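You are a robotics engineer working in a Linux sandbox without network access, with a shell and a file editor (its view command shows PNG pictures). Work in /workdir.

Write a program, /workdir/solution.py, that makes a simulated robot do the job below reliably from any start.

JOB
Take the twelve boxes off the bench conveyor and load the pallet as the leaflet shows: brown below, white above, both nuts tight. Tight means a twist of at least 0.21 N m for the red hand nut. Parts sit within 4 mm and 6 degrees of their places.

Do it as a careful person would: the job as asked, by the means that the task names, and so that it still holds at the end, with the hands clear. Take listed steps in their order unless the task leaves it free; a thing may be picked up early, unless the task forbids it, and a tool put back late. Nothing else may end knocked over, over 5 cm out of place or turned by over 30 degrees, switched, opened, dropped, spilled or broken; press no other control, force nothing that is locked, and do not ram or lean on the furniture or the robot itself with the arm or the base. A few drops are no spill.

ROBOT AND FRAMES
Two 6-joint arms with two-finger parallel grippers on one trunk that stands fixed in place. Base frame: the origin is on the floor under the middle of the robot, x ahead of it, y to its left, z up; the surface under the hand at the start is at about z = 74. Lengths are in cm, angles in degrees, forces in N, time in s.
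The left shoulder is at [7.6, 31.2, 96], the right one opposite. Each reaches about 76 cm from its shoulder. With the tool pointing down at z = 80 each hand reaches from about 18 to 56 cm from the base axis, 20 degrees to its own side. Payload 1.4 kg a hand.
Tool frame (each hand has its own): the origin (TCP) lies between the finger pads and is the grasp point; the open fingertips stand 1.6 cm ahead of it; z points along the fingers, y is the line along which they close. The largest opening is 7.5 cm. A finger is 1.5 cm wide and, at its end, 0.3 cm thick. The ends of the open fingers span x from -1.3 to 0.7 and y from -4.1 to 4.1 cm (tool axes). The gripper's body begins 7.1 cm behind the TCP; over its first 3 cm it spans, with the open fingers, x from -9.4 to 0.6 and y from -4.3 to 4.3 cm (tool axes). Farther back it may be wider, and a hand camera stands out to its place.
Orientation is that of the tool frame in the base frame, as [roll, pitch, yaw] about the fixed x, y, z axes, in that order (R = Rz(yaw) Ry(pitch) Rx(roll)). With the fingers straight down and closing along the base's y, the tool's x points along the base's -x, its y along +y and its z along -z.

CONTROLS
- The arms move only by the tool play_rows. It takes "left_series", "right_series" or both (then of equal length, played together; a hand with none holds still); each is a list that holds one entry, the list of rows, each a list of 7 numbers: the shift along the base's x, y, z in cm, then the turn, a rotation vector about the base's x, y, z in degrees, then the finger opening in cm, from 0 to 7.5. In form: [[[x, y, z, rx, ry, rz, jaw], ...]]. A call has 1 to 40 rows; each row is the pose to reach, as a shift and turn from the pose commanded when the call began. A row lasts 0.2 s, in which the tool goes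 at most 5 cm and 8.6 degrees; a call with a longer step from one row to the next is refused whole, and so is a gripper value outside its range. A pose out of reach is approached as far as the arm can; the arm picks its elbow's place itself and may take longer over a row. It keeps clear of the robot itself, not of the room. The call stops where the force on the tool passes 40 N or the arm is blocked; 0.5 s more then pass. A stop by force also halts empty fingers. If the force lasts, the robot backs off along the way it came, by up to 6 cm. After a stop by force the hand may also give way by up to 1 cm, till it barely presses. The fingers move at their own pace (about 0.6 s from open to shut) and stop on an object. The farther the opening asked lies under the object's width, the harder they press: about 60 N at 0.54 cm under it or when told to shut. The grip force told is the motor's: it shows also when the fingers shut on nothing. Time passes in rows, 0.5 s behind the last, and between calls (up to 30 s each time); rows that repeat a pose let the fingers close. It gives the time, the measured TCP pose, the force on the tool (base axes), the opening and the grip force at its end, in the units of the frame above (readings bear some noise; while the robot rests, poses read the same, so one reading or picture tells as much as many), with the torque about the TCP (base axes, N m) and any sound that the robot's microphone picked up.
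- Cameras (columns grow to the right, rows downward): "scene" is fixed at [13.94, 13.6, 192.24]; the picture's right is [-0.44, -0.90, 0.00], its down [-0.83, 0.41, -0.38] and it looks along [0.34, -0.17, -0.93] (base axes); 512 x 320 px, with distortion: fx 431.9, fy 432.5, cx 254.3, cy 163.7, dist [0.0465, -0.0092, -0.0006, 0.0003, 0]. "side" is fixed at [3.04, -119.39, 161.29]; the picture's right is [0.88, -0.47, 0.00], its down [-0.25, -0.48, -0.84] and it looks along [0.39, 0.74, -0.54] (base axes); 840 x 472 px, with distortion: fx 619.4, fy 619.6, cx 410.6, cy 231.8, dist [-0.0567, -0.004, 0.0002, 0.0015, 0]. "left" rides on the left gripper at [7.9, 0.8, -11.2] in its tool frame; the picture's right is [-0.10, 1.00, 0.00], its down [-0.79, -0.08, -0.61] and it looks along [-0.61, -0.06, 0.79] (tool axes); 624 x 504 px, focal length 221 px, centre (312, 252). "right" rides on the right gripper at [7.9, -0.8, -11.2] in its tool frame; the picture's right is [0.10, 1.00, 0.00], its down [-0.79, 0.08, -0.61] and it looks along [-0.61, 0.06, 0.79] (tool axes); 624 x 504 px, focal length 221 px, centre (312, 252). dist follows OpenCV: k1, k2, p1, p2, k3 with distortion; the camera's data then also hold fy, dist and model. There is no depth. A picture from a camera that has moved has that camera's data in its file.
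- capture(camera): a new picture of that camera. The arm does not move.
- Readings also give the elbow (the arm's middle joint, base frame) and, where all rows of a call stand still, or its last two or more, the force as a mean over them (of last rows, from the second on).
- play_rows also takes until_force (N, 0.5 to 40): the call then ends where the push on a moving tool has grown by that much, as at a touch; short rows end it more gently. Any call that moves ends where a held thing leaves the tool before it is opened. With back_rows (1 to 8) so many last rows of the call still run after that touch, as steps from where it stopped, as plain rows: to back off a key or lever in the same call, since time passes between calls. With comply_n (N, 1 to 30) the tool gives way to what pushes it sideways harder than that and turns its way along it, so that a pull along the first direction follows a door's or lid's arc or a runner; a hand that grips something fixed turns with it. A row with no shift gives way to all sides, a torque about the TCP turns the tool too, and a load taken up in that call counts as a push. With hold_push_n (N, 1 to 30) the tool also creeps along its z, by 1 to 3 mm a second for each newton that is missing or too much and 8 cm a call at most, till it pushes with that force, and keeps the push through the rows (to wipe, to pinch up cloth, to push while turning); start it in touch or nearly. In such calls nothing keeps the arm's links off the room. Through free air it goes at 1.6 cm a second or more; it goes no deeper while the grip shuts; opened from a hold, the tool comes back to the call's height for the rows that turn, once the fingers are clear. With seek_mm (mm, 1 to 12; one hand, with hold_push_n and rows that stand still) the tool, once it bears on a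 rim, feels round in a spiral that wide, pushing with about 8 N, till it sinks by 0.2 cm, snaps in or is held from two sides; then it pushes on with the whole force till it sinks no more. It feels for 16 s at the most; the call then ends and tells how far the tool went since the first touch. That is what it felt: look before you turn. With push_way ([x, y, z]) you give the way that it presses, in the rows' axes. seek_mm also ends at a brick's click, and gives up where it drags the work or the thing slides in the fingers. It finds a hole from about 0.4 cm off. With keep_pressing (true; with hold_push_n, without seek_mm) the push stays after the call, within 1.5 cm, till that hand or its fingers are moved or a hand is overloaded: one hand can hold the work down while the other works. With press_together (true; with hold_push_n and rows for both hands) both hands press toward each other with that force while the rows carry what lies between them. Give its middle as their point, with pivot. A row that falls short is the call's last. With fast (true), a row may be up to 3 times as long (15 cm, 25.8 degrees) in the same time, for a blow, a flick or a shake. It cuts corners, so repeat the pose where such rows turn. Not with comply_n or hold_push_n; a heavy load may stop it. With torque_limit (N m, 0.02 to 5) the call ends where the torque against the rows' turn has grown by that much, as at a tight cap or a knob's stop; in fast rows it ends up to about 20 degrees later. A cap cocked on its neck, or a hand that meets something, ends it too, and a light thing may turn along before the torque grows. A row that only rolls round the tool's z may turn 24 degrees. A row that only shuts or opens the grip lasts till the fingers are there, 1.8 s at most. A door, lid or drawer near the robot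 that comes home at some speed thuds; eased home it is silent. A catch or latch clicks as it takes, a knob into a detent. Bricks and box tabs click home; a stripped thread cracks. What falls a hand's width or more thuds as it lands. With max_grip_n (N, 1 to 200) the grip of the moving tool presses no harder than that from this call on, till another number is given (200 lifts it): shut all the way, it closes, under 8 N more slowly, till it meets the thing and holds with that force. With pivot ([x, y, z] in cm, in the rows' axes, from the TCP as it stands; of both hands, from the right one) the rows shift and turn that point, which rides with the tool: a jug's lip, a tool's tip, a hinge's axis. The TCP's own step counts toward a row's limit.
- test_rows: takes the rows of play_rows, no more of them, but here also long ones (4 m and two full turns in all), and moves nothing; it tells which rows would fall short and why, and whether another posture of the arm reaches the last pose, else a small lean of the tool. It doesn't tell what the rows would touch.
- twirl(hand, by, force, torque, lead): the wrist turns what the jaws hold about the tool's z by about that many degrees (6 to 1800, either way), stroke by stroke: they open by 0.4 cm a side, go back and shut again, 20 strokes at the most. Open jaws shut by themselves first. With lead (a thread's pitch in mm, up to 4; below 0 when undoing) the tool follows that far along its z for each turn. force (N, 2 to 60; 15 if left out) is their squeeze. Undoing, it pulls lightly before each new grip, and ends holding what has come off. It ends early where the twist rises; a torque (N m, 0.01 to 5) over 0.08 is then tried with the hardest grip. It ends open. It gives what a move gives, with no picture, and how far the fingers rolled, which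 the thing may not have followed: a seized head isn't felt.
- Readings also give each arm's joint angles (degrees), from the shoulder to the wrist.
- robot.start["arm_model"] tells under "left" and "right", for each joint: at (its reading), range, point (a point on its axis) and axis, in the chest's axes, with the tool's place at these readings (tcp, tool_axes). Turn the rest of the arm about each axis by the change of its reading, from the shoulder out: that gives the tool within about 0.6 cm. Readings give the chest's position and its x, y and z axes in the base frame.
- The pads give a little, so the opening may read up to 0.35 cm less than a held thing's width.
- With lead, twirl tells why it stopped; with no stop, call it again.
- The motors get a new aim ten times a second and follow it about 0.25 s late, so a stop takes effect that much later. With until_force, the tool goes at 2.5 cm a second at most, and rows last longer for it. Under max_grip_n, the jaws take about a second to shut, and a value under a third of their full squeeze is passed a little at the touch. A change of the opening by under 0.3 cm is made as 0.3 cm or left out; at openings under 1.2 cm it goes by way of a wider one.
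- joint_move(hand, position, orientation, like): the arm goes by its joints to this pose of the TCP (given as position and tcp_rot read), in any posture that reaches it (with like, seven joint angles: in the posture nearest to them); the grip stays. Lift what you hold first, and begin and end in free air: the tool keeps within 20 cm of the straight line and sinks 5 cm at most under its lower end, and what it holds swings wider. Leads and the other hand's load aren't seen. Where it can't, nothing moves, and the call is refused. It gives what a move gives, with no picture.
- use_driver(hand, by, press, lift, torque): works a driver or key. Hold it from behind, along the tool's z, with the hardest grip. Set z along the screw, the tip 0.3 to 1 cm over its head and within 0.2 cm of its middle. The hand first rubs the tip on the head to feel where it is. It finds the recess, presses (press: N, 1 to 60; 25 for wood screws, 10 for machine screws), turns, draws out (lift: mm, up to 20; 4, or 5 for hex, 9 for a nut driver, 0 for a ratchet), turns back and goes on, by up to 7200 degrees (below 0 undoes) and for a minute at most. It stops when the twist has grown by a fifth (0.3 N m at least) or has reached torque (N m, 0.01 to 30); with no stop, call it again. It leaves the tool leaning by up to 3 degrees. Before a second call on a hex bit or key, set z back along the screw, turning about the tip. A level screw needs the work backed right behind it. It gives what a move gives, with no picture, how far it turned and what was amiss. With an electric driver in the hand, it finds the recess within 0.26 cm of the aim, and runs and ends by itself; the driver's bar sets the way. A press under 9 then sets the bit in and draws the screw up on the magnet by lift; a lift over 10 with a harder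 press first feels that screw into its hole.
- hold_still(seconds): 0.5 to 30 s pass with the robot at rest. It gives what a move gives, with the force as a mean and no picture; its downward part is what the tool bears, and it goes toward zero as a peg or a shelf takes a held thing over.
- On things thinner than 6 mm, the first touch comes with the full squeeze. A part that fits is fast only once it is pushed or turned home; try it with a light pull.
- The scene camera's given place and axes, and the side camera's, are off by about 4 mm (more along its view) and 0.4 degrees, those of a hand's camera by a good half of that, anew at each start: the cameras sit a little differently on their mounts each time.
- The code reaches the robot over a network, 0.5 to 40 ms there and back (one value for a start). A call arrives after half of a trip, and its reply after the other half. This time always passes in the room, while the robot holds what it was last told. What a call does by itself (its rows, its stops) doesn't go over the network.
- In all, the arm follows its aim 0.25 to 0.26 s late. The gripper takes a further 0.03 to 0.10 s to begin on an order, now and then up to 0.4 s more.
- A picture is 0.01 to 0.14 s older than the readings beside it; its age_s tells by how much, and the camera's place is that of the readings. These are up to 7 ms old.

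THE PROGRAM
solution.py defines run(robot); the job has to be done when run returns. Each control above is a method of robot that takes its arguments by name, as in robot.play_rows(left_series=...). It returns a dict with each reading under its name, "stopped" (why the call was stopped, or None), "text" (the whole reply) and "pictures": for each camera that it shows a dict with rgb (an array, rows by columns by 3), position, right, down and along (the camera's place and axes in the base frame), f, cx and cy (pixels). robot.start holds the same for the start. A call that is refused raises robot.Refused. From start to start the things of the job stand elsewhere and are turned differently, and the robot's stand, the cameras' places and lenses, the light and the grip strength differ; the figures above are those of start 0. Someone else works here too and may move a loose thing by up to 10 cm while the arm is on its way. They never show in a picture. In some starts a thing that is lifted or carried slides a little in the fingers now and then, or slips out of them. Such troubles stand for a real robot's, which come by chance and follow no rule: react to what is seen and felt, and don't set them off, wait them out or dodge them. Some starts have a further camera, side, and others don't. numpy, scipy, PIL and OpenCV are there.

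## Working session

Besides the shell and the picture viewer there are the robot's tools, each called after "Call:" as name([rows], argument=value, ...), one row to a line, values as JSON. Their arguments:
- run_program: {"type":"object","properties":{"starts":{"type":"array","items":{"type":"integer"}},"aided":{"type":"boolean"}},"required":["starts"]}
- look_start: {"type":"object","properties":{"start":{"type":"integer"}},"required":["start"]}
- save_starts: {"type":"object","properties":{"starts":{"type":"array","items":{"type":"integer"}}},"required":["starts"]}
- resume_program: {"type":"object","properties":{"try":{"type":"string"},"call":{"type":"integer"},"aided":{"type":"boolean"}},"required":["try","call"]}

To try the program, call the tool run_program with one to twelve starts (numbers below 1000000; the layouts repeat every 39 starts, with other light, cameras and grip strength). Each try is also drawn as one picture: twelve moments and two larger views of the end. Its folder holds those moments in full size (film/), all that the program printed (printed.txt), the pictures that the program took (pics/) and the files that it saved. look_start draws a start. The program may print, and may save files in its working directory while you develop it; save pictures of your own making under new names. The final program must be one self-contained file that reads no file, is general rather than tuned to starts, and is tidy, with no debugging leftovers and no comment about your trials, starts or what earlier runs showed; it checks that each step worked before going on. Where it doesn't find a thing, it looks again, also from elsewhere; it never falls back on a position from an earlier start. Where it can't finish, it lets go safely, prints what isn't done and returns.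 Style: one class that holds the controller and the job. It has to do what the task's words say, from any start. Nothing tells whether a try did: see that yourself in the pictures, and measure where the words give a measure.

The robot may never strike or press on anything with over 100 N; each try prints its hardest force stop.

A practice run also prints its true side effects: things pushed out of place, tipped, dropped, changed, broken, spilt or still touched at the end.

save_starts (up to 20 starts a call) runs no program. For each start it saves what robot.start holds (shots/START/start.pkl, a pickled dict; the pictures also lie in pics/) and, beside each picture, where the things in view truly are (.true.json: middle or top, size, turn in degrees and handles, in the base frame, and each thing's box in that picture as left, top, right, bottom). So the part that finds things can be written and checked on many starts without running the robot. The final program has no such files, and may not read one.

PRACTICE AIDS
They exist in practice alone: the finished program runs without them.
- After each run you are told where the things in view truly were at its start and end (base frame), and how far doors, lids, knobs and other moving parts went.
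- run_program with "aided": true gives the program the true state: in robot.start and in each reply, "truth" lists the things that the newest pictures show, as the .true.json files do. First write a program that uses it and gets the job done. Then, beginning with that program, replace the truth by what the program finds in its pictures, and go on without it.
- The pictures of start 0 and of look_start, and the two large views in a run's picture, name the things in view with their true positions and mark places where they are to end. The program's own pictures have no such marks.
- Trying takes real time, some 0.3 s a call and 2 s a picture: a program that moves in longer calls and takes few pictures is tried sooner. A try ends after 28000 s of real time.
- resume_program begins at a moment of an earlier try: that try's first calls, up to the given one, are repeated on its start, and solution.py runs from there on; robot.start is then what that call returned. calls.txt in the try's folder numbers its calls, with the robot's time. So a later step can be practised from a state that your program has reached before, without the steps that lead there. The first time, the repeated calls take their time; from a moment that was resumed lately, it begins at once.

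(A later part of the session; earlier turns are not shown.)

```bash
cd /workdir/src; cat p6_plan.py
```

```text
    # ---- planning grips

    def grips(self, name, T):
        """Ways to grip a part in the pose T: tool poses in its frame, with their widths and costs."""
        kind, options = kind_of(name), {}
        size = np.array(HANDLE.get(kind, SIZE[kind]))
        floor = SOLIDS[kind][0][5] if kind in HANDLE else 0
        upright = (T @ CUBE_TURNS)[:, 2, 2]
        for frame in CUBE_TURNS[upright > upright.max() - 1e-6]:
            length, width, height = size @ np.abs(frame[:3, :3])
            if width > (2 if kind in HANDLE else 6):
                continue
            for yaw, along, tilt, depth in product(np.arange(0, 90, 7.5 if kind == "nut" else 90),
                                                   (0, -1.2, 1.2, -2.4, 2.4, -3.5, 3.5), TILTS, (0.9, 1.7)):
                lowest = floor + 0.3 + 0.82 * np.cos(np.radians(tilt)) + 0.78 * abs(np.sin(np.radians(tilt)))
                level = max(height - depth, lowest)
                if abs(along) <= max(0, length / 2 - 1.5):
                    cost = (tilt / 25) ** 2 + (along / (0.8 if kind in HANDLE else 1.8)) ** 2 + 3 * (1.7 - depth)
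                    options[frame.tobytes(), yaw, along, tilt, level] = (
                        frame, yaw, along, level - height / 2, tilt, width, cost)
        frame, yaw, along, level, tilt, width, cost = map(np.array, zip(*options.values()))
        pinch = shift(z=size[2] / 2) @ frame @ spin(z=yaw) @ shift(along, 0, level)
        return Record(tools=pinch @ spin(y=tilt) @ DOWN @ shift(z=-PINCH), width=width, cost=cost)

    def stances(self, hand, tools, raised, width, solids):
        """Cost of working at each tool pose, coming from the raised one, and the best opening there."""
        joints, effort = self.reach_for(hand, np.stack([tools, raised]))
        cost, opening = np.full(len(tools), np.inf), np.zeros(len(tools))
        for size, slack in product(np.unique(width), (0.6, 1.3, 2.2)):
            k = np.flatnonzero(np.isfinite(effort.sum(0)) & (width == size))
            if len(k) and size + slack <= FULL_OPENING:
                gap = clearance(*self.arm_spheres(hand, joints[:, k], size + slack), solids).min(0)
                total = effort[:, k].mean(0) + 12 * np.exp(-gap / 0.3) + 8 * np.exp(-slack / 0.6)
                better = (total < cost[k]) & (gap > (-0.7 if self.load(hand) else -0.3))
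                cost[k[better]], opening[k[better]] = total[better], size + slack
        for T in self.balked:
            cost += 4 * (norm((tools - T)[:, :3] * (2.5, 2.5, 2.5, 0.15), axis=(1, 2)) < 1)
        return cost, opening

    def pick_costs(self, hand, name, grips, T, without=()):
        """For each grip: the cost of taking the part from the pose T, and the best pitch and opening.

        A pitched tool reaches farther; the part rights itself between the fingers as they close.
        """
        kind, rows = kind_of(name), []
        solids = self.solids([name, *without], [(kind, T)] if kind in HANDLE else [])
        most, rise, widening = PITCHING[kind]
        for pitch in PITCHES[np.abs(PITCHES) <= most]:
            tools = shift(z=rise * abs(np.radians(pitch))) @ pitched(T @ grips.tools, pitch)
            width = grips.width + widening * abs(np.radians(pitch))
            cost, opening = self.stances(hand, tools, backed(tools, HOVER), width, solids)
            rows.append((cost + (pitch / 7) ** 2 + 2 * (pitch != 0), opening, inverse(T) @ tools))
        cost, opening, approach = map(np.array, zip(*rows))
        best = cost.argmin(0), np.arange(cost.shape[1])
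        return cost[best] + grips.cost, approach[best], opening[best]

    def place_costs(self, hand, name, grips, seat):
        """For each grip: the cost of putting the part in a seat, and the best turn of it and opening."""
        turns, extra = symmetries(kind_of(name)), 0
        if name in BOXES:    # it may go in leaning a little, lower edge first
            lean = np.repeat((0, -4, 4, -8, 8, -12, 12), len(turns))
            turns = shift(z=np.radians(np.abs(lean)) * BOX[1] / 2) @ spin(x=lean) @ np.tile(turns, (7, 1, 1))
            extra = (np.abs(lean) + (lean / 3) ** 2)[:, None]
        T, solids = self.world(seat.parent) @ seat.local, self.solids([name])
        tools = (T @ turns[:, None] @ grips.tools).reshape(-1, 4, 4)
        raised = shift(z=0 if self.parent[name] == hand else seat.entry + 1.5) @ tools
        cost, opening = self.stances(hand, tools, raised, np.tile(grips.width, len(turns)), solids)
        if name in POSTS:    # it is better if the camera sees the foot go in
            sight = np.linspace(T[:3, 3] + (0, 0, seat.entry + 1), carry(tools, CAMERA_PLACE[None])[:, 0], 12, axis=1)
            cost += 4 * (clearance(sight, 0, solids) < 0.2)
        cost = cost.reshape(len(turns), -1) + extra
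        best = cost.argmin(0), np.arange(cost.shape[1])
        return cost[best], turns[best[0]], opening.reshape(cost.shape)[best]

    def best_move(self, name, seat, T=None, without=()):
        """The easiest way for one hand to take a part (from the pose T, if given) to a seat."""
        T = self.world(name) if T is None else T
        grips, moves = self.grips(name, T), []
        for hand in SIDE:
            cost, approach, opening = self.pick_costs(hand, name, grips, T, without)
            k = np.flatnonzero(np.isfinite(cost))
            if seat and len(k):
                cost[k] += self.place_costs(hand, name, Record(tools=grips.tools[k], width=grips.width[k]), seat)[0]
            k = cost.argmin()
            moves.append(Record(cost=cost[k], hand=hand, name=name, seat=seat, grip=grips.tools[k],
                                width=grips.width[k], approach=approach[k], opening=opening[k]))
        return cheapest(moves)

    def on_bench(self, points):
        """For each set of points, whether it lies well within the bench's edges."""
        return (np.abs(carry(inverse(self.world("bench")), points)[..., :2]) < np.divide(BENCH_SIZE, 2) - 1.5).all((1, 2))

    def free_spots(self, name, attitude, keep_clear=()):
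        """Poses on the bench or the belt where a part could be set down, with the same side up as in attitude."""
        hull, attitude = hull_points(kind_of(name)), pose(levelled(attitude)[:3, :3])
        attitude = spin(z=-heading(attitude[:3, int(abs(attitude[2, 0]) > 0.5)])) @ attitude
        points = carry(attitude, hull)
        attitude = shift(*-points.mean(0)[:2], -points[:, 2].min()) @ attitude
        x, y, yaw = self.random.uniform(-0.5, 0.5, (3, 4000)) * np.c_[[*BENCH_SIZE, 360]]
        lanes = shift(*np.meshgrid(np.arange(-16.5, 10, 1.5), (-6.1, 6.1)), BELT).reshape(-1, 4, 4) @ spin(z=90)
        spots = np.vstack([self.world("bench") @ shift(x, y) @ spin(z=yaw), self.world("conveyor") @ lanes]) @ attitude
        spots = spots[self.on_bench(carry(spots, hull))]
        points = carry(spots, hull)
        free = clearance(points + (0, 0, 1.2), 0, self.solids([name])) > 0.8
        return spots[free & (clearance(points, 0, self.solids([name, "bench", "conveyor"], keep_clear)) > 1.5)]

    def move_aside(self, name, seat=None, keep_clear=(), attitude=None):
        """The easiest move of a part to a free spot, from which it can go on to the seat."""
        T = self.world(name)
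        attitude = T if attitude is None else attitude
        first, second = self.grips(name, T), self.grips(name, attitude)
        spots, coming, going = self.free_spots(name, attitude, keep_clear), [], []
        for hand in SIDE:
            come, go = (self.reach_for(hand, shift(z=HOVER) @ spots[:, None] @ g.tools)[1] for g in (first, second))
            coming.append((come + self.pick_costs(hand, name, first, T)[0]).min(1))
            going.append((go + second.cost + (self.place_costs(hand, name, second, seat)[0] if seat else 0)).min(1))
        bound, best = np.min(coming, 0) + np.min(going, 0), Record(cost=np.inf)
        for _ in range(12):
            if bound.min(initial=np.inf) + 2 >= best.cost:
                break
            spot = spots[bound.argmin()]
            move = self.best_move(name, Record(parent=None, local=spot, entry=0))
            if move.cost < best.cost:
                move.cost += self.best_move(name, seat, spot).cost
                best = cheapest([best, move])
            bound[norm(spots[:, :3, 3] - spot[:3, 3], axis=1) < 1.4] = np.inf
        return best

    def halfway(self, name, seat):
        """The best first of several moves to a seat. A box that lies on its side is first stood on an end."""
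        T, stages, moves = self.world(name), [(np.eye(4), seat, 1)], []
        if (T @ symmetries(kind_of(name)))[:, 2, 2].max() < 0.7:
            stages.append((T, None, 5))
            if name in BOXES and abs(T[2, 0]) < 0.7:
                stages += [(spin(y=turn), None, 3) for turn in (-90, 90)]
        for attitude, goal, detours in stages:
            moves.append(self.move_aside(name, goal, attitude=attitude))
            moves[-1].cost += detours * DETOUR
        return cheapest(moves)

    def best_drag(self, name):
        """The easiest way to draw a part, with shut fingertips pressed on its top, to where it can be gripped."""
        T, kind, drags = self.world(name), kind_of(name), [Record(cost=np.inf)]
        size = np.array(HANDLE.get(kind, SIZE[kind]))
        top = (T @ shift(z=size[2] / 2))[:3, 3] + (0, 0, 0.5 / (np.abs(T[2, :3]) / size).max())
        yaw, lean, roll = self.random.uniform(0, (360, 65, 360), (800, 3)).T
        attitudes = spin(z=yaw) @ spin(y=lean) @ spin(z=roll) @ FINGERTIPS_DOWN
        ways = np.vstack([circle(0, 0, length, 0) for length in (3, 7)])
        gaps = clearance(carry(pose(p=np.linspace(0, ways, 5) + (0, 0, 0.8)) @ T, hull_points(kind)), 0,
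                         self.solids([name]))
        for way in ways[(gaps.min(0) > gaps[0].clip(max=0.2) - 0.2) & self.on_bench(top + ways[:, None])]:
            tools, goal = pose(p=top - size.min() / 4 * way / norm(way)) @ attitudes, pose(p=way) @ T
            afterwards = self.best_move(name, None, goal).cost + norm(way) + 2 * DETOUR
            for hand in SIDE if np.isfinite(afterwards) else ():
                cost = afterwards + (lean / 25) ** 2
                for step in (np.eye(4), pose(p=way)):
                    solids = self.solids([name], [(kind, shift(z=-1) @ step @ T)])
                    cost += self.stances(hand, step @ tools, backed(step @ tools, HOVER), 0 * lean, solids)[0]
                drags.append(Record(cost=cost.min(), hand=hand, name=name, seat=Record(parent=None, local=goal),
                                    grip=None, approach=inverse(T) @ tools[cost.argmin()], opening=0))
        return cheapest(drags)

    def next_move(self, names, seat):
        """What to do next to get one of these parts into a seat: go there, go halfway, make room, or drag it."""
        best = cheapest([self.best_move(name, seat) for name in names])
        if best.cost < DETOUR + 10:
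            return best
        pick = cheapest([self.best_move(name, None) for name in names])
        if pick.cost + DETOUR < best.cost:
            best = cheapest([best, self.halfway(pick.name, seat)])
        loose = [other for other in self.parts if other in BOXES + POSTS + NUTS and self.parent[other] is None]
        for name, other in product(names, loose):
            T = self.world(name)
            if other != name and pick.cost > DETOUR and norm(self.world(other)[:3, 3] - T[:3, 3]) < 14:
                if self.best_move(name, None, without=[other]).cost + DETOUR / 2 < pick.cost:
                    around = [(kind_of(name), shift(x) @ T) for x in (-9, -6, -3, 0)]
                    clearing = self.move_aside(other, keep_clear=around)
                    if np.isfinite(clearing.cost):
                        return clearing
        if pick.cost > 3 * DETOUR and (drag := self.best_drag(pick.name)).cost < pick.cost:
            return drag
        if np.isinf(best.cost):
            self.doubtful += names
            raise RuntimeError(f"no arm can bring {names[0]} to its place")
        return best
```

```bash
cd /workdir/src; kill 12104 12108; cat p7_hands.py p9_job.py; cat ../w/t73.py ../w/dry.py
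```

```text
    # ---- finding things

    def overview(self):
        """A picture from above with the arms away."""
        for hand in SIDE:
            self.park(hand)
        return self.snap("scene")

    def lookouts(self, hand):
        return carry(self.world("bench") @ inverse(shift(*FURNITURE["bench"])), np.array(LOOKOUTS[hand]))

    def search_views(self):
        """Pictures to search in: from above, then from one lookout after another."""
        yield self.overview()
        for hand in SIDE:
            for point in self.lookouts(hand):
                with suppress(RuntimeError):
                    view = self.peer_at(point, [hand])
                    yield self.snap("scene")
                    yield view

    def find(self, names):
        """Find those of these parts that have not been seen yet."""
        views = self.search_views()
        while missing := [name for name in names if name not in self.parts]:
            view = next(views, None)
            say('  seek', missing) if 1 < len(missing) < 17 else None  # DEV
            if view is None:
                raise RuntimeError("not found: " + ", ".join(missing))
            self.discover(view, missing)

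    def recover(self, name, overview):
        """Find out where a part has got to. It counts as found when pictures from three sides agree."""
        last, close_ups = self.world(name), []
        beneath = np.r_[last[:2, 3], self.ground(last[None, :2, 3], [name])]
        for number, spot in enumerate([beneath] * 3 + [point for hand in SIDE for point in self.lookouts(hand)]):
            with suppress(RuntimeError):
                view = self.peer_at(self.middle(name) if name in self.parts else spot, unlike=close_ups)
                self.put(f"close-up {len(close_ups) % 3}", self.world(view.frame), np.repeat((0.05, 0.1), 3), "rack")
                view.frame = f"close-up {len(close_ups) % 3}"
                close_ups.append(view)
            outcome = self.search([overview] + close_ups[-3:], name, last)
            say('  SEARCH', name, len(close_ups), np.array(outcome.fits), self.middle(name), self.world(name)[:3, 2], 'moved', norm(difference(last, self.world(name))[:3]))  # DEV
            self.doubt(name, np.array(SET_DOWN) / 2)
            if sum(fit > FAIR for fit in outcome.fits) >= 3 - number // 4:
                return
            if outcome.fit < POOR and len(outcome.fits) > 1:
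                self.put(name, last, STRAYED)
                self.parts.remove(name)
        raise RuntimeError(f"{name} is not to be found")

    def examine(self, *names):
        """Take a close look at these parts, and make sure where they are."""
        self.confirm(self.peer_at(np.mean([self.middle(name) for name in names], 0)), *names)

    def take_stock(self):
        """Check from above that the loose parts are where the model has them, and find those in doubt."""
        overview = self.overview()
        fits = self.track(overview).fits
        self.doubtful = [name for name in MOVABLE if name in self.doubtful or name not in self.parts
                         or fits.get(name, GOOD) < FAIR and name not in self.stowed]
        say('  STOCK', {n: round(fits.get(n, -1), 2) for n in self.doubtful})  # DEV
        while self.doubtful:
            self.recover(self.doubtful[0], overview)
            del self.doubtful[0]

    def look(self, hand):
        """Correct the model by a picture of a hand's camera. If little fits, the arm may be far off its readings."""
        view, before, best = self.snap(hand), self.remembered(), Record(support=-np.inf)
        for share in (0, 0.3, 0.6):
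            self.recall(before)
            self.doubt(hand + " base", share * np.repeat((1.6, 0), 3))
            self.doubt((hand, "offset"), share * np.array(JOINT_ERRORS["offset"]))
            verdict = self.track(view)
            support = sum(sorted((+verdict.support).values())[:-1])    # one part alone may just have been moved
            if support > 1.5 * best.support + 10:
                view.verdict, best = verdict, Record(support=support, memory=self.remembered())
            say('  REALIGN', share, verdict.overall, support, view.verdict is verdict) if share or verdict.overall < 0.42 else None  # DEV
            if view.verdict.overall > (FAIR + CLEAR) / 2:
                break
        in_place = [fit > FAIR for name, fit in view.verdict.fits.items()
                    if self.parent[name] in (None, "rack") and name not in self.doubtful]
        if len(in_place) >= 3 and np.mean(in_place) < 0.5 and view.verdict.overall < FAIR:
            self.recall(before)
            raise RuntimeError(f"the {hand} camera does not see what it should")
        self.recall(best.memory)
        return view

    def check_grip(self, view, name):
        """Find out from a picture whether a held part has slid in the fingers. Tells how well it fits."""
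        hand, fit = self.parent[name], view.verdict.fits.get(name, GOOD)
        if name in POSTS:    # only its ends show how it is turned, so even a good fit proves little
            slides = spin(y=(-24, -16, -8, 8, 16, 24))
        elif fit < CLEAR:
            slides = moved(spin(y=np.linspace(-24, 24, 13)), self.random.normal(size=(13, 6)) * SLID)
        else:
            return fit
        poses = self.world(hand) @ shift(z=PINCH) @ slides @ shift(z=-PINCH) @ self.local[name]
        was = self.local[name]  # DEV
        fit = max(fit, self.best_fit([view], name, [(T, SLID) for T in poses], 3 if name in POSTS else 8).fit)
        say('  REGRIP', name, fit, difference(was, self.local[name])) if was is not self.local[name] else None  # DEV
        return fit

    def confirm(self, view, *names):
        """Make sure by a hand camera's picture where these parts are."""
        say('  look', {n: np.round([view.fit.get(n, [0])[0], view.verdict.fits.get(n, -1)], 2).tolist() for n in names}, 'bad', [n for n, f in view.verdict.fits.items() if f < FAIR])  # DEV
        for name in names:
            fit, held = view.verdict.fits.get(name, GOOD), self.parent[name] in SIDE
            needed = POOR / 2 if held else POOR if name in self.parent.values() else FAIR
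            if held:
                fit = self.check_grip(view, name)
            elif fit < CLEAR and needed == FAIR:
                T = self.world(name)  # DEV
                poses = self.world(name) @ shift(*np.transpose(NEAR_MISSES))
                refit = self.best_fit([view], name, [(T, FOUND) for T in poses], 8).fit
                say('  REFIT', name, refit, difference(T, self.world(name)))  # DEV
                fit = refit if refit > CLEAR else fit
            if fit < needed / 2 ** self.misses[name]:    # what keeps turning up again is just hard to see
                self.misses[name] += 1
                self.doubtful.append(name)
                raise RuntimeError(f"{name} is not where it was")

    # ---- picking and placing

    def close_on(self, hand, name, width, force):
        """Shut the fingers, wait till they press steadily, and make sure that they have met something."""
        reply = self.play(hand, self.posture(hand), jaw=0, hold=2, max_grip_n=force)
        for _ in range(8):
            before = self.opening[hand]
            if reply[hand + "_gripper_force"] > 20 and before < width + 0.03:
                break
            reply = self.robot.hold_still(seconds=0.6)
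            self.take_reply(reply, [])
            if reply[hand + "_gripper_force"] > 15 and self.opening[hand] > before - 0.03:
                break
        say('  closed', self.opening[hand], reply[hand + "_gripper_force"])  # DEV
        if self.opening[hand] < width - 0.6:
            raise RuntimeError(f"the fingers missed {name}")

    def let_go(self, hand, opening):
        """Ease off, open the fingers and draw them clear."""
        self.glide(hand, self.world(hand), free=False)
        self.trim[hand] = self.trim[hand].clip(-0.3, 0.3)
        self.glide(hand, self.world(hand), jaw=opening, hold=1, free=False)
        name = self.load(hand)
        if name:
            self.put(name, self.world(name), SET_DOWN)
        self.glide(hand, backed(self.world(hand), HOVER), pace=1.2, hold=1)

    def come_over(self, hand, name, approach, opening):
        """Hover over a part and look. Tells whether the part lies as it did when the approach was planned."""
        self.park(OTHER[hand])
        planned = self.world(name) @ approach
        self.travel(hand, backed(planned, HOVER), opening)
        self.doubt(name, JOSTLED)
        self.confirm(self.look(hand), name)
        return norm(difference(planned, self.world(name) @ approach) * (1, 1, 1, 0.15, 0.15, 0.15)) < 1

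    def reach_down(self, hand, target):
        """Lower the hovering hand, and make sure that nothing was in its way."""
        self.glide(hand, backed(target, HOVER - 0.5), target)
        say('  at grip', difference(target, self.world(hand)))  # DEV
        if norm(difference(target, self.world(hand))[:3]) > 0.3:
            self.glide(hand, target)
        if norm(difference(target, self.world(hand))[:3]) > 0.7:
            raise RuntimeError(f"something is in the way of the {hand} fingers")

    def pick(self, move):
        """Take up the part over which the hand hovers, and see how it sits in the fingers."""
        hand, name = move.hand, move.name
        self.taken_from = self.world(name)
        target = self.taken_from @ move.approach
        self.reach_down(hand, target)
        self.close_on(hand, name, move.width, GRIP_FORCE[kind_of(name)])
        as_it_stood = inverse(self.world(hand)) @ self.world(name)
        # Closing squares the part with the fingers and centres it between them.
        miss = difference(np.eye(4), inverse(target) @ self.world(hand)) * (1, 0, 1, 0, 1, 0)
        self.put(name, self.world(hand) @ inverse(move.grip @ moved(np.eye(4), miss)), IN_GRIP, hand)
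        self.glide(hand, backed(target, HOVER), hold=1)
        if self.opening[hand] > move.width + 0.3:
            self.put(name, self.world(hand) @ as_it_stood, STRAYED, hand)
        was = self.local[name]  # DEV
        self.check_grip(self.look(hand), name)
        say('  lifted', self.opening[hand], 'in hand', difference(was, self.local[name]), 'trim', self.trim[hand])  # DEV

    def place(self, hand, name, seat):
        held = Record(tools=inverse(self.local[name])[None], width=np.array([self.opening[hand]]))
        (cost,), (turn,), (opening,) = self.place_costs(hand, name, held, seat)
        if np.isinf(cost):
            raise RuntimeError(f"{name} cannot be placed as it is held")
        say('  place', cost, difference(np.eye(4), turn), opening)  # DEV

        def aim(height, ahead=0):
            tool = self.world(seat.parent) @ shift(z=height) @ seat.local @ turn @ inverse(self.local[name])
            outward = (tool[:3, 3] - SHOULDER[hand]) * (1, 1, 0)
            return pose(p=ahead * np.cross(tool[:3, 1], (0, 0, 1)) - CREEP * outward / norm(outward)) @ tool

        def offset():
            return difference(self.world(seat.parent) @ seat.local @ turn, self.world(name))

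        self.travel(hand, aim(seat.entry + 1.5))
        for attempt, ahead in enumerate((0, 0, 0.3, -0.3, 0, 0.55, -0.55)):    # the camera judges distance worst
            # Below this height it is in. A box that hangs askew in the fingers reads a little high.
            level = max(seat.entry - 0.4, min(0.17 + 0.15 * attempt, 0.5)) if seat.parent else np.inf
            self.doubt(name, np.array(SLID) / 2)
            was = self.local[name]  # DEV
            if seat.parent:
                self.confirm(self.look(hand), name, "pallet")
            else:
                self.check_grip(self.look(hand), name)
            say('  hover', offset(), 'slid', difference(was, self.local[name]))  # DEV
            if seat.entry:
                self.settle(hand, aim(seat.entry + 0.6, ahead), 0.25 if name in BOXES else 0.15)
                say('  settled', offset())  # DEV
            pressed = aim(seat.entry - 1, ahead)
            self.glide(hand, pressed, pace=0.5, free=False)
            say('  down', offset())  # DEV
            if offset()[2] > level:
                angles = np.arange(14) + self.random.uniform(0, 7)
                radii = np.r_[np.linspace(0.15, 0.5, 13), 0]
                self.glide(hand, *shift(radii * np.cos(angles), radii * np.sin(angles)) @ pressed, free=False)
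                say('  wiggled', offset())  # DEV
            if offset()[2] < level:
                break
            self.glide(hand, aim(seat.entry + 0.8), hold=1)
            self.doubt(seat.parent, JOSTLED)
        else:
            raise RuntimeError(f"{name} does not go in")
        if seat.entry > POCKET_DEPTH:
            self.glide(hand, aim(-1), free=False)
            say('  home', offset())  # DEV
        self.let_go(hand, opening)
        if seat.parent:
            self.doubt(seat.parent, JOSTLED)
        self.put(name, self.world(seat.parent) @ seat.local, SET_DOWN, seat.parent)
        self.confirm(self.look(hand), name)

    def sits(self, name, seat):
        """Whether a part is seen to be in a seat."""
        T = self.world(name)
        off = difference(nearest(self.world(seat.parent) @ seat.local @ symmetries(kind_of(name)), T), T)
        self.off = off if norm(off[:3]) < 3 else getattr(self, 'off', None)  # DEV
        if name in NUTS:
            return norm(off[:2]) < 0.6 and -THREAD_RUN - 0.5 < off[2] < 0.5 and norm(off[3:5]) < 12
        return norm(off[:2]) < 0.36 and -0.5 < off[2] < 0.25 and norm(off[3:]) < 5

    # ---- getting out of trouble

    def drag(self, move):
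        """Press on the part over which the hand hovers, draw it along, and see where it has got to."""
        way = np.array([self.world(move.name), move.seat.local]) @ move.approach
        self.doubtful.append(move.name)
        self.reach_down(move.hand, shift(z=0.4) @ way[0])
        r = self.glide(move.hand, shift(z=-1) @ way[0], pace=0.5, free=False); say('  pressed', difference(way[0], self.world(move.hand)), r[move.hand + '_wrist_force'])  # DEV
        self.glide(move.hand, *shift(z=-1) @ way, pace=0.5, free=False)
        say('  dragged', difference(way[1], self.world(move.hand)), NOW['reply'][move.hand + '_wrist_force'])  # DEV
        self.let_go(move.hand, 0)
        self.take_stock()

    def put_down(self, hand):
        """Set what a hand holds on a free spot nearby, or back where it was taken from."""
        name = self.load(hand)
        back = self.taken_from @ symmetries(kind_of(name))
        tools = np.vstack([back, self.free_spots(name, self.world(name))]) @ inverse(self.local[name])
        cost, opening = self.stances(hand, tools, shift(z=HOVER) @ tools, np.full(len(tools), self.opening[hand]),
                                     self.solids([name]))
        cost[:len(back)] += 0 if kind_of(name) in HANDLE else DETOUR
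        if not np.isfinite(cost).any():
            raise RuntimeError(f"there is no room to put {name} down")
        k = (cost + norm(tools[:, :3, 3] - self.world(hand)[:3, 3], axis=1) / 5).argmin()
        self.travel(hand, shift(z=HOVER) @ tools[k])
        self.glide(hand, shift(z=-1) @ tools[k], pace=0.5, free=False)
        self.let_go(hand, opening[k])
        self.doubtful.append(name)

    def withdraw(self, hand):
        """Get a hand out of whatever it was doing, empty it and park it."""
        self.trim[hand] = np.zeros(6)
        if self.load(hand) and self.opening[hand] < EMPTY:
            self.forget(self.load(hand))
        if not self.load(hand) and not self.jaw[hand]:
            self.let_go(hand, self.opening[hand] + 1)
        for _ in range(4):
            if self.gaps(hand, self.posture(hand), self.opening[hand], self.solids([hand])) < 2:
                with suppress(RuntimeError):
                    self.glide(hand, shift(z=3) @ self.world(hand))
        if self.load(hand):
            self.put_down(hand)
        self.park(hand)

    def stand_clear(self):
        self.take_reply(self.robot.hold_still(seconds=1), [])
        for hand in SIDE:
            if not self.parked(hand):
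                self.withdraw(hand)


    # ---- the job

    def survey(self):
        """Find everything on the bench, and learn the arms' errors from pictures of it."""
        if "rack" not in self.parts:
            self.put("bench", shift(50, 0, BENCH_TOP + ROD_TOP + 1), 0.1)    # stay above whatever may stand there
            for hand in SIDE:
                self.park(hand)
            self.put("bench", shift(54, -18, BENCH_TOP), 0.1)    # only a background, till the rack tells its place
            self.find(["rack"])
        self.find(MOVABLE)
        for hand in SIDE:
            for point in self.lookouts(hand)[:2]:
                self.peer_at(point, [hand])
        view = self.overview()
        drawing = self.draw(view)
        loose = np.append(np.isin(self.parts, MOVABLE), False)[drawing.owner][drawing.ids[::2, ::2]]
        self.home, self.backdrop = self.world("pallet"), view.rgb * (view.clear & ~loose)[..., None]

    def seats(self, parent, places, height, entry):
        """Seats on the pallet or the plate, the farthest first. entry is the height at which their guides begin."""
        T = self.world(parent)
        return [Record(parent=parent, local=shift(*place, height), entry=entry)
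                for place in sorted(places, key=lambda place: -(T[:2, :2] @ place) @ (1, 0.1))]

    def carry_out(self, move):
        """Make a planned move, unless a closer look shows that the part lies otherwise."""
        if np.isinf(move.cost):
            raise RuntimeError("a part is in the way and cannot be moved")
        say('MOVE', move.hand, move.name, self.world(move.name)[:2, 3], '->', move.seat.parent, move.seat.local[:2, 3], 'cost', move.cost, 'grip', move.approach[:3, 3], move.approach[:3, 2], 'pitch', 'DRAG' if move.grip is None else norm(difference(move.grip, move.approach)[3:]), 'open', move.opening)  # DEV
        if self.come_over(move.hand, move.name, move.approach, move.opening) and not self.sits(move.name, move.seat):
            if move.grip is None:
                self.drag(move)
            else:
                self.pick(move)
                self.place(move.hand, move.name, move.seat)
            say('  sits', self.sits(move.name, move.seat), self.off)  # DEV

    def stow(self, names, *where):
        """Carry out a step of the leaflet: bring these parts into their seats, and look them over."""
        checked = False
        for _ in range(3 * len(names) + 6):
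            seats = self.seats(*where)
            sitting = np.array([[self.sits(name, seat) for seat in seats] for name in names])
            loose = [name for name, row in zip(names, sitting) if not row.any()]
            if loose:
                urgent = [name for name in loose if self.astray(name)]
                self.carry_out(self.next_move(urgent or loose, seats[sitting.any(0).argmin()]))
            elif not checked:
                for name in names:
                    self.put(name, self.world(name), SET_DOWN, seats[0].parent)
                self.examine(*names)
            else:
                self.stowed += names
                return
            checked = not loose
        raise RuntimeError(f"a {kind_of(names[0])} part does not stay in its seat")

    def astray(self, name):
        """Whether a part lies on the pallet or on the bench, where loading others would wall it in."""
        points = carry(inverse(self.world("pallet")) @ self.world(name), hull_points(kind_of(name)))
        on_pallet = (np.abs(points[:, :2]) < np.array(SIZE["pallet"][:2]) / 2).all(1).any()
        return on_pallet or points[:, 2].mean() < BELT + 0.5

    def persist(self, step, *arguments):
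        """Carry out a step. After trouble, stand clear, look at everything and go on. Tells whether it worked."""
        for attempt in range(12):
            try:
                if attempt:
                    self.stand_clear()
                if attempt and self.home is not None:
                    self.take_stock()
                step(*arguments)
                return True
            except (RuntimeError, ValueError, self.robot.Refused) as trouble:
                print("Trouble:", trouble)
                self.balked += [self.world(hand) for hand in SIDE if not self.parked(hand)]
        return False

    def steps(self):
        return [("survey the bench", self.survey),
                ("bring the pallet within reach", self.draw_up_pallet),
                ("load the brown boxes", self.stow, BOXES[:6], "pallet", POCKETS, DECK, POCKET_DEPTH),
                ("lay the plate on", self.stow, ["plate"], "pallet", [(0, 0)], PLATE_LEVEL, ROD_TOP - PLATE_LEVEL),
                ("load the white boxes", self.stow, BOXES[6:], "plate", POCKETS, SIZE["plate"][2], POCKET_DEPTH),
                ("set the corner posts", self.stow, POSTS, "pallet", SOCKETS, DECK, SOCKET_DEPTH),
                ("lay the lid on", self.stow, ["lid"], "pallet", [(0, 0)], LID_LEVEL, ROD_TOP - LID_LEVEL),
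                ("put the nuts on", self.stow, NUTS, "pallet", RODS, NUT_LEVEL + THREAD_RUN, NUT[2] - THREAD_RUN),
                ("tighten the first nut", self.tighten, RODS[0]),
                ("tighten the second nut", self.tighten, RODS[1]),
                ("put the pallet back", self.push_back_pallet),
                ("clear the hands", self.stand_clear)]

    def work(self, steps):
        while steps and self.persist(*steps[0][1:]):
            say('DONE', steps[0][0])  # DEV
            del steps[0]
        if steps:
            print("Not done:", "; ".join(step[0] for step in steps))
            for _ in range(3):
                with suppress(RuntimeError, ValueError, self.robot.Refused):
                    self.stand_clear()


def run(robot):
    loader = PalletLoader(robot)
    loader.work(loader.steps())
from dev import *
S.say=lambda *a:0
for d,n in (('027_start21',324),('027_start27',285),('027_start29',477)):
    e=[e for e in shots(d) if e['n']<=n][-1];L=restore(e);L.look(e['cam']) if e['cam']!='scene' else 0
    for name in [b for b in BOXES if b in L.parts and L.parent[b] is None and L.astray(b)]:
        t=time.time();m=L.best_drag(name);print(d,name,L.middle(name),L.world(name)[:3,0],L.world(name)[:3,2],'pick',L.best_move(name,None).cost,'drag',m.cost,round(time.time()-t))
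        if np.isfinite(m.cost): print('   ',m.hand,m.seat.local[:3,3]-L.world(name)[:3,3],(L.world(name)@m.approach)[:3,2])
# plan the whole job for layouts without the robot
from dev import *
W=pickle.load(open('/workdir/w/worlds.pkl','rb'));st0=pickle.load(open('/workdir/shots/0/start.pkl','rb'))
class Stop(Exception): pass
class Dry(PalletLoader):
    def carry_out(L,m):
        if np.isinf(m.cost): raise RuntimeError('inf')
        L.out.append(f"{m.name[0]}{m.name[-1]}{'' if m.seat.parent else '~'}{m.hand[0].upper()}{m.cost:.0f}");L.put(m.name,L.world(m.seat.parent)@m.seat.local,.1,m.seat.parent);L.moves.append(m)
    def examine(L,*a): pass
    def come_over(L,*a): raise Stop
    def haul(L,holds,costs,width,motion):
        try: super().haul(holds,costs,width,motion)
        except Stop: L.local['pallet']=moved(L.local['pallet'],motion)
def world(s):
    L=Dry(Still(st0));L.out=[];L.moves=[]
    def say(*a):
        if a[0]=='HAUL': L.out.append(f"H{a[1][0].upper()}{a[2][0]:.0f}:{a[4]:.0f}")
        if a[0]=='STROKE': L.out.append(f"S{a[2][0].upper()}{a[3]:.0f}/{(a[4]-1)*7.5:.0f}/t{np.degrees(np.arccos(-a[5][2])):.0f}")
    S.say=say
    for n in sorted(W[s],key=lambda n:n!='rack'): L.put(n,W[s][n][0],.1,W[s][n][1])
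    L.home=L.world('pallet');return L
def go(L,steps):
    for st in steps:
        try: st[1](*st[2:])
        except Stop: pass
        except RuntimeError as e: L.out.append('FAIL '+str(e));break
if __name__=='__main__':
    for s in map(int,sys.argv[1:]):
        L=world(s);t=time.time();go(L,L.steps()[1:-1]);print(s,*L.out,f'({time.time()-t:.0f}s)',flush=True)
```

```bash
cd /workdir/src; cat p2_parts.py p5_move.py
```

```text
# ------------------------------------------------------------------------------------------ parts
# A part's frame lies in the middle of its foot, with x along its length and z up.

BENCH_TOP = 74.0
BOX, POST, NUT = (10, 3.6, 5.4), (1.6, 1.6, 11.3), (3.08, 3.08, 1.65)
SIZE = {"brown": BOX, "white": BOX, "post": POST, "nut": NUT,
        "pallet": (28.4, 16.4, 2.05), "plate": (23.5, 16.05, 0.32), "lid": (28.45, 16.45, 0.33)}
HANDLE = {"plate": (1.1, 5.5, 3.4), "lid": (7.05, 1.3, 2.7)}
DECK, POCKET_DEPTH, SOCKET_DEPTH, ROD_TOP, BELT = 2.05, 0.57, 1.6, 15.55, 5.0
PLATE_LEVEL, LID_LEVEL, NUT_LEVEL = 7.55, 13.53, 13.9
THREAD_RUN = 0.72    # a nut that is dropped on a rod rests this far above the lid
POCKETS = [(u, v) for v in (5.61, 0, -5.61) for u in (-6.17, 6.17)]
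SOCKETS = [(u, v) for v in (6.61, -6.61) for u in (-12.94, 12.94)]
RODS = [(0, 5.61), (0, -5.61)]
RACK_SLOTS = [(0, v) for v in (7.8, 2.6, -2.6, -7.8)]
# What belongs to the bench, as seen from the post rack that is bolted to it.
FURNITURE = {"bench": (23.6, -6), "conveyor": (14.68, 27.6), "leaflet": (34.6, -16.1)}
BENCH_SIZE, BELT_SIZE = (63, 115), (40, 24.3)

PAINTS = {
    "void": (105, 105, 102), "bench": (148, 119, 88), "pallet": (58, 58, 59), "plate": (78, 148, 105),
    "lid": (71, 107, 175), "post": (235, 195, 55), "nut": (175, 48, 53), "brass": (190, 150, 80),
    "bore": (38, 26, 8), "brown": (164, 133, 99), "brown tape": (140, 98, 56), "white": (202, 200, 200),
    "white tape": (180, 183, 190), "steel": (110, 97, 92), "thread": (290, 285, 280), "belt": (112, 110, 112),
    "alloy": (135, 133, 135), "motor": (55, 58, 80), "card": (170, 168, 160), "hole": (100, 82, 70),
    "label": (190, 190, 190)}
SHADE = 0.5    # brightness of an upright face, as against a level one
GLARE = {"nut": 100}    # how much white a highlight may add to a glossy paint
# Paints that mirror, or often lie in shadow.
ANY_COLOUR = ["void", "brown tape", "white tape", "steel", "thread", "brass", "bore", "hole", "belt", "bench", "card"]


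def rectangle(x, y, a, b, z):
    return vector(x + a / 2 * np.array([-1, 1, 1, -1]), y + b / 2 * np.array([-1, -1, 1, 1]), z)


def circle(x, y, radius, z, corners=12):
    angles = np.arange(corners) * 2 * np.pi / corners
    radius *= 2 / (1 + np.cos(np.pi / corners))
    return vector(x + radius * np.cos(angles), y + radius * np.sin(angles), z)


def loft(lower, upper, paint):
    """Faces (corners, paint) of the solid between two outlines: top, bottom, then the sides."""
    sides = [np.array([lower[i - 1], lower[i], upper[i], upper[i - 1]]) for i in range(len(lower))]
    return [(corners, paint) for corners in [upper, lower[::-1]] + sides]


def block(x, y, a, b, low, high, paint):
    return loft(rectangle(x, y, a, b, low), rectangle(x, y, a, b, high), paint)


def cylinder(x, y, radius, low, high, paint, corners=8):
    return loft(circle(x, y, radius, low, corners), circle(x, y, radius, high, corners), paint)


def fence(x, y, a, b, low, high, wall, chamfer, paint):
    """Faces of a wall round an a x b opening, chamfered on the inside."""
    outlines = [rectangle(x, y, a + 2 * out, b + 2 * out, z) for out, z in
                ((wall, low), (wall, high), (chamfer, high), (0, high - chamfer), (0, low))]
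    return [face for lower, upper in zip(outlines, outlines[1:]) for face in loft(lower, upper, paint)[2:]]


def mesh(faces):
    """Faces packed for drawing. Those of one paint in one plane, or round one cylinder, form a surface."""
    normals = np.array([np.cross(corners, np.roll(corners, -1, 0)).sum(0) for corners, _ in faces])
    normals /= norm(normals, axis=1, keepdims=True)
    offsets = np.array([corners[0] @ n for (corners, _), n in zip(faces, normals)])
    surfaces = {}
    planes = np.c_[normals, offsets].round(2)
    planes[[paint in ("steel", "thread", "nut") for _, paint in faces] & (planes[:, 2] == 0)] = 0
    surface = [surfaces.setdefault((paint, *plane), len(surfaces)) for (_, paint), plane in zip(faces, planes)]
    return Record(points=np.vstack([corners for corners, _ in faces]), normals=normals, offsets=offsets,
                  first=np.cumsum([0] + [len(corners) for corners, _ in faces]), surface=surface,
                  paints=[s[0] for s in surfaces], facing=np.array([s[1:4] for s in surfaces]))


def body(kind):
    """The main solid of a part, by which it is searched for."""
    if kind == "rack":
        return [face for slot in RACK_SLOTS for face in block(*slot, *POST[:2], 0.5, 0.5 + POST[2], "post")]
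    if kind == "nut":
        return cylinder(0, 0, NUT[0] / 2, 0, NUT[2], kind, 16)
    return block(0, 0, *SIZE[kind][:2], 1.5 if kind == "pallet" else 0, SIZE[kind][2], kind)


def build_meshes(pockets):
    faces = {kind: body(kind) for kind in SIZE}
    for kind in ("brown", "white"):
        tape = block(0, 0, BOX[0] + 0.02, 1.4, BOX[2] - 2.05, BOX[2] + 0.01, kind + " tape")
        faces[kind] += [tape[0], tape[2], tape[4]]
    label = block(1.75, 0, 5.2, BOX[1] + 0.02, 0.93, 4.46, "label")[3][0]
    faces["brown"] += [(carry(spin(z=turn), label), "label") for turn in (0, 180)]
    for kind in ("pallet", "plate"):
        for pocket in pockets:
            faces[kind] += fence(*pocket, 10.33, 3.92, SIZE[kind][2], SIZE[kind][2] + POCKET_DEPTH, 0.38, 0.21, kind)
    for kind, (a, b, top) in HANDLE.items():
        faces[kind] += block(0, 0, a, b, SIZE[kind][2], top, kind)
        faces[kind] += [(circle(*rod, 0.55, SIZE[kind][2] + 0.01), "hole") for rod in RODS]
    for u in (-12.8, 0, 12.8):
        faces["pallet"] += block(u, 0, 2.8, 16.3, 0, 1.5, "pallet")
    for socket in SOCKETS:
        faces["pallet"] += fence(*socket, 1.72, 1.72, DECK, DECK + SOCKET_DEPTH, 0.28, 0.11, "pallet")
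    for rod in RODS:
        faces["pallet"] += cylinder(*rod, 0.38, DECK, ROD_TOP - 2.05, "steel")
        faces["pallet"] += cylinder(*rod, 0.38, ROD_TOP - 2.05, ROD_TOP, "thread")
    faces["nut"] += [(circle(0, 0, 0.66, NUT[2] + 0.01), "brass"), (circle(0, 0, 0.45, NUT[2] + 0.02), "bore")]
    faces["rack"] = block(0, 0, 3.2, 21.6, 0, 0.4, "pallet")
    for slot in RACK_SLOTS:
        faces["rack"] += fence(*slot, 1.7, 1.7, 0.4, 2.12, 0.45, 0.11, "pallet")
    faces["conveyor"] = block(0, 0, 42.4, BELT_SIZE[1], 1, BELT, "belt")
    for solid, paint in zip(SOLIDS["conveyor"][1:], ("alloy", "alloy", "alloy", "steel", "alloy", "motor")):
        faces["conveyor"] += block(*solid, paint)
    faces["bench"] = [(rectangle(0, 0, *BENCH_SIZE, 0), "bench")]
    faces["leaflet"] = [(np.array([(0, 21, 0), (0, -21, 0), (14.8, -21, 26.3), (14.8, 21, 26.3)]), "card")]
    return {kind: mesh(kind_faces) for kind, kind_faces in faces.items()}


# Blocks (x, y, length, width, bottom, top) that the arms keep clear of.
SOLIDS = {kind: [(0, 0, a, b, 0, c)] for kind, (a, b, c) in SIZE.items()}
SOLIDS["pallet"] += [(0, 0, 23.4, 15.9, 0, DECK + POCKET_DEPTH)] + [(*rod, 0.7, 0.7, 0, ROD_TOP) for rod in RODS]
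SOLIDS["pallet"] += [(*socket, 2.28, 2.28, 0, DECK + SOCKET_DEPTH) for socket in SOCKETS]
SOLIDS["plate"] = [(0, 0, *SIZE["plate"][:2], 0, 0.9), (0, 0, *HANDLE["plate"][:2], 0, HANDLE["plate"][2])]
SOLIDS["lid"] += [(0, 0, *HANDLE["lid"][:2], 0, HANDLE["lid"][2])]
SOLIDS["rack"] = [(0, 0, 3.2, 21.6, 0, 0.4)] + [(*slot, 2.6, 2.6, 0, 2.12) for slot in RACK_SLOTS]
SOLIDS["conveyor"] = [(0, 0, 43.4, 27.2, 0, BELT), (0, 12.88, 43.4, 1.44, 0.5, 5.2), (0, -12.88, 43.4, 1.44, 0.5, 5.2),
                      (-20, 0, 0.3, 27.2, BELT, 7.4), (0, 0, 40, 0.3, BELT, 6.44),
                      (25.2, 10.6, 6.6, 6.4, 0, 7), (25, 0, 5, 15, 1, 6)]
SOLIDS["bench"] = [(0, 0, BENCH_SIZE[0], 3 * BENCH_SIZE[1], -20, 0)]
SOLIDS["leaflet"] = [(10 + 1.12 * k, 0, 20, 42, 0, 2 * k + 2) for k in range(13)]
SOLIDS["trunk"] = [(0, 0, 33.6, 90, 60, 85.5), (0, 0, 23.5, 70, 60, 98), (0, 0, 24, 24, 0, 170)]
MESHES, FAR_MESHES = build_meshes(POCKETS), build_meshes([])    # from afar the pockets do not show


def clearance(points, radii, solids):
    """Smallest gap between spheres (along the last axis but one) and blocks; at most about 6 cm."""
    flat = np.ascontiguousarray(points.reshape(-1, 3).T, np.float32)
    middle, extent = (flat.max(1) + flat.min(1)) / 2, np.ptp(flat, axis=1) / 2
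    gap = np.full(flat.shape[1], 10, np.float32)
    for R, p, half in solids:
        if (np.abs(R @ middle + p[:, 0]) - np.abs(R) @ extent - half[:, 0]).max() < 6:
            out = np.abs(R @ flat + p) - half
            gap = np.minimum(gap, np.sqrt((out.clip(0) ** 2).sum(0)) + np.minimum(out.max(0), 0))
    return (gap.reshape(points.shape[:-1]) - radii).min(-1)


def hull_points(kind, spacing=1.3):
    """A grid of points on the outside of a part's main block."""
    a, b, c = SIZE[kind]
    axes = [np.linspace(-0.5, 0.5, int(length / spacing + 1.7)) for length in (a, b, c)]
    grid = vector(*np.meshgrid(*axes)).reshape(-1, 3)
    return (grid[np.abs(grid).max(1) == 0.5] + (0, 0, 0.5)) * (a, b, c)


    # ---- moving

    def reach_for(self, hand, tools):
        """Postures for true tool poses, and their strain. A pose has to be in reach both truly and as it is read."""
        joints, plain = (backward(hand, inverse(self.world(frame)) @ tools) for frame in (hand + " base", "trunk"))
        return joints, np.maximum(strain(plain), strain(joints - self.error[hand, "offset"]))

    def nearly(self, hand, tool):
        """The posture for a tool pose; if need be, with the tool leant a little about the fingertips."""
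        for lean in range(13):
            x, y = lean * circle(0, 0, 1, 0)[:12 if lean else 1, :2].T
            tips = moved(tool @ shift(z=FINGER[0][0]), np.c_[np.zeros((len(x), 3)), x, y, 0 * x])
            joints, effort = self.reach_for(hand, tips @ shift(z=-FINGER[0][0]))
            if np.isfinite(effort.min()):
                return joints[effort.argmin()]
        raise RuntimeError(f"a pose is out of the {hand} arm's reach")

    def tool_at(self, hand, joints):
        return self.world(hand + " base") @ forward(hand, joints)

    def arm_spheres(self, hand, joints, opening):
        base, spheres = self.world(hand + " base"), gripper_spheres(hand, opening)
        tool, links = arm_links(hand, joints)
        middles = np.concatenate([carry(base @ tool, spheres[:, :3]), carry(base, links)], -2)
        return middles, np.r_[spheres[:, 3], np.full(links.shape[-2], 5)]

    def gaps(self, hand, joints, opening, solids):
        """Clearance of the arm, and of what it holds, in each posture."""
        gaps, name = clearance(*self.arm_spheres(hand, joints, opening), solids), self.load(hand)
        if name:
            hull = carry(self.tool_at(hand, joints) @ self.local[name], hull_points(kind_of(name)))
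            gaps = np.minimum(gaps, clearance(hull, 0, solids))
        return gaps

    def route(self, hand, goal, opening):
        """Postures on a short and roomy way to a tool pose, and the clearance at each. Loads are kept low."""
        def length(a, b):
            return norm((a - b) * (0.9, 0.8, 0.6, 0.4, 0.3, 0.22), axis=-1)

        def toll(gap):
            return 1 + 60 * np.exp(-gap.clip(-2) / 0.7)

        def height_toll(joints):
            height = forward(hand, joints)[:, 2, 3] - forward(hand, ends)[:, 2, 3].max()
            return bool(self.load(hand)) * height.clip(0) / 5

        solids = self.solids(without=[hand])
        ends = np.array([self.posture(hand), self.nearly(hand, goal)])
        for count in (40, 200):
            # Waypoints: above each end, above the direct way, and on it with the whole arm raised.
            shares = vector(0, 1, self.random.uniform(-0.2, 1.2, count).clip(0, 1))
            direct = ends[0] + shares[..., None] * (ends[1] - ends[0])
            rise = self.random.uniform(1.3, 4.2, (count, 1, 1)) ** 2
            away = rise * self.random.normal((0, 0, 1), (0.3, 0.3, 0), (count, 3, 3))
            away[:3] = vector(0, 0, [[3], [7], [12]])
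            above, effort = self.reach_for(hand, pose(p=away) @ self.tool_at(hand, direct))
            raised = direct[:, 2] + self.random.uniform((-6, -40, -20, -20, -8, -8), (6, 0, 25, 10, 8, 8), (count, 6))
            usable = np.isfinite(self.reach_for(hand, self.tool_at(hand, raised))[1] + strain(raised))
            nodes = np.vstack([ends, above[np.isfinite(effort)], raised[usable]])
            room = self.gaps(hand, nodes, opening, solids)
            tolls, rates, stretches = toll(room), 0.6 + toll(room) / 6 + height_toll(nodes) / 2, {}
            cost = length(nodes[:, None], nodes) * (rates[:, None] + rates) + tolls[:, None] + tolls
            cost[0, 1] = 1e-3
            while True:    # stretches are only examined once they lie on the cheapest way
                previous, way = dijkstra(cost, indices=0, return_predecessors=True)[1], [1]
                while way[0]:
                    way.insert(0, previous[way[0]])
                legs = list(zip(way, way[1:]))
                if all(leg in stretches for leg in legs):
                    break
                for a, b in set(legs) - set(stretches):
                    path = np.linspace(nodes[a], nodes[b], int(length(nodes[a], nodes[b]) / 1.3) + 3)
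                    stretches[a, b] = np.c_[path, self.gaps(hand, path, opening, solids)][1:]
                    rate = np.mean(toll(stretches[a, b][:, 6]) + height_toll(path[1:]))
                    cost[a, b] = 4 + length(nodes[a], nodes[b]) * rate
            path = np.vstack([np.r_[ends[0], room[0]]] + [stretches[leg] for leg in legs])
            if path[:, 6].min() > min(room[0], room[1], 0.8) - 0.3:
                return path[:, :6], path[:, 6]
        raise RuntimeError(f"the {hand} arm has no clear way")

    def play(self, hand, postures, jaw=None, hold=0, **options):
        """Take the arm through true postures, a row each, allowing for joint errors and friction."""
        if jaw is not None:
            self.jaw[hand] = min(jaw, FULL_OPENING)
        postures = np.reshape(postures, (-1, 6))
        lead = FRICTION_LAG * np.tanh(np.diff(postures, axis=0, prepend=[self.posture(hand)]) / 0.2)
        rows = [self.command[hand]]
        for aim in forward(hand, postures - self.joint_error(hand, postures) + self.trim[hand] + lead):
            step = difference(rows[-1], aim)
            count = int(max(norm(step[:3]) / 4.9, norm(step[3:]) / 8.4)) + 1
            rows += list(moved(rows[-1], np.linspace(0, step, count + 1)[1:]))
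        rows = np.array(rows[1:] + rows[-1:] * hold)
        for chunk in np.array_split(rows, (len(rows) + 39) // 40):
            series = np.c_[difference(self.command[hand], chunk), np.full(len(chunk), self.jaw[hand])]
            reply = self.robot.play_rows(**{hand + "_series": [series.tolist()]}, **options)
            self.take_reply(reply, [hand])
            stopped = reply["stopped"] or "out of reach" * ("out of reach" in reply["text"])
            self.command[hand] = self.reading[hand] if stopped else chunk[-1]
            if stopped:
                raise RuntimeError(f"the {hand} arm was stopped: {stopped}")
            if self.load(hand) and self.opening[hand] < EMPTY:
                raise RuntimeError(f"{self.load(hand)} has slipped out")
        return reply

    def retrim(self, hand, wanted):
        """Learn from where the free arm has come to rest; small misses are mostly chance."""
        miss = (wanted - self.posture(hand)).clip(-3, 3)
        trim = self.trim[hand] + miss * (0.3 + 0.6 * np.abs(miss).clip(0, 1))
        self.trim[hand] = trim.clip(-TRIM_LIMIT, TRIM_LIMIT)

    def travel(self, hand, goal, jaw=None):
        """Go to a tool pose round whatever is in the way; slowly where there is little room."""
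        path, gaps = self.route(hand, goal, max(self.opening[hand], jaw or 0))
        tools = forward(hand, path)
        steps = difference(tools[:-1], tools[1:])
        steps = np.maximum(norm(steps[:, :3], axis=1), 0.56 * norm(steps[:, 3:], axis=1)) + 1e-6
        done = np.cumsum(steps) - steps / 2
        speed = np.minimum((1 + 0.8 * gaps[1:]).clip(1, 4.5), np.sqrt(0.5 + 2.5 * np.minimum(done, steps.sum() - done)))
        clock = np.r_[0, np.cumsum(steps / speed)]
        ticks = np.linspace(0, clock[-1], int(clock[-1]) + 2)[1:]
        self.play(hand, np.column_stack([np.interp(ticks, clock, joint) for joint in path.T]), jaw, hold=1)
        self.retrim(hand, path[-1])

    def glide(self, hand, *goals, pace=1.0, free=True, **options):
        """Go through tool poses in straight lines, pace cm a row; free means that nothing is touched."""
        tools = [self.world(hand)]
        for goal in goals:
            step = difference(tools[-1], goal)
            count = int(max(norm(step[:3]), 0.2 * norm(step[3:])) / pace) + 1
            tools += list(moved(tools[-1], np.linspace(0, step, count + 1)[1:]))
        path = [self.nearly(hand, tool) for tool in tools[1:]]
        reply = self.play(hand, path, **options)
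        if free:
            self.retrim(hand, path[-1])
        return reply

    def settle(self, hand, goal, tolerance, pace=1.0):
        """Glide to a tool pose and correct until the hand is that close to it."""
        for _ in range(5):
            self.glide(hand, goal, pace=pace)
            if norm(difference(self.world(hand), goal)[:3] * (1, 1, 0.6)) < tolerance:
                break

    def parked(self, hand):
        return np.abs(self.posture(hand) - REST[hand]).max() < 10

    def park(self, hand):
        """Put an arm beside the trunk. A move by joints makes its commanded pose known again."""
        if not self.parked(hand):
            self.travel(hand, self.tool_at(hand, REST[hand]))
            angles = Rotation.from_matrix(self.command[hand][:3, :3]).as_euler("xyz", degrees=True)
            self.take_reply(self.robot.joint_move(hand=hand, position=self.command[hand][:3, 3].tolist(),
                                                  orientation=angles.tolist()), [hand])
            self.trim[hand] = np.zeros(6)

    def peer_at(self, point, hands=SIDE, unlike=()):
        """Take a picture of a point, from a side that an arm finds easy and that some earlier pictures lack."""
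        options = []
        for hand in hands:
            aside, slant, distance = self.random.uniform((-70, 20, 25), (70, 60, 40), (600, 3)).T
            eyes = pose(p=point) @ spin(z=heading(point - SHOULDER[hand]) + aside) @ spin(y=-slant) @ shift(z=distance)
            tools, solids = eyes @ spin(y=CAMERA_SLANT) @ DOWN @ pose(p=-CAMERA_PLACE), self.solids()
            joints, cost = self.reach_for(hand, tools)
            usable = np.flatnonzero(np.isfinite(cost))
            if len(usable):
                cost[usable[self.gaps(hand, joints[usable], FULL_OPENING, solids) < 4]] = np.inf
            cost += slant / 15 + distance / 4
            for view in unlike:
                cost += 12 * np.exp(-(norm(eyes[:, :3, 3] - view.eye[:3, 3], axis=1) / 20) ** 2)
            options.append(Record(cost=cost.min(), hand=hand, tool=tools[cost.argmin()]))
        best = cheapest(options)
        if np.isinf(best.cost):
            raise RuntimeError("no camera can be brought there")
        self.park(OTHER[best.hand])
        self.travel(best.hand, best.tool, FULL_OPENING)
        return self.look(best.hand)
```

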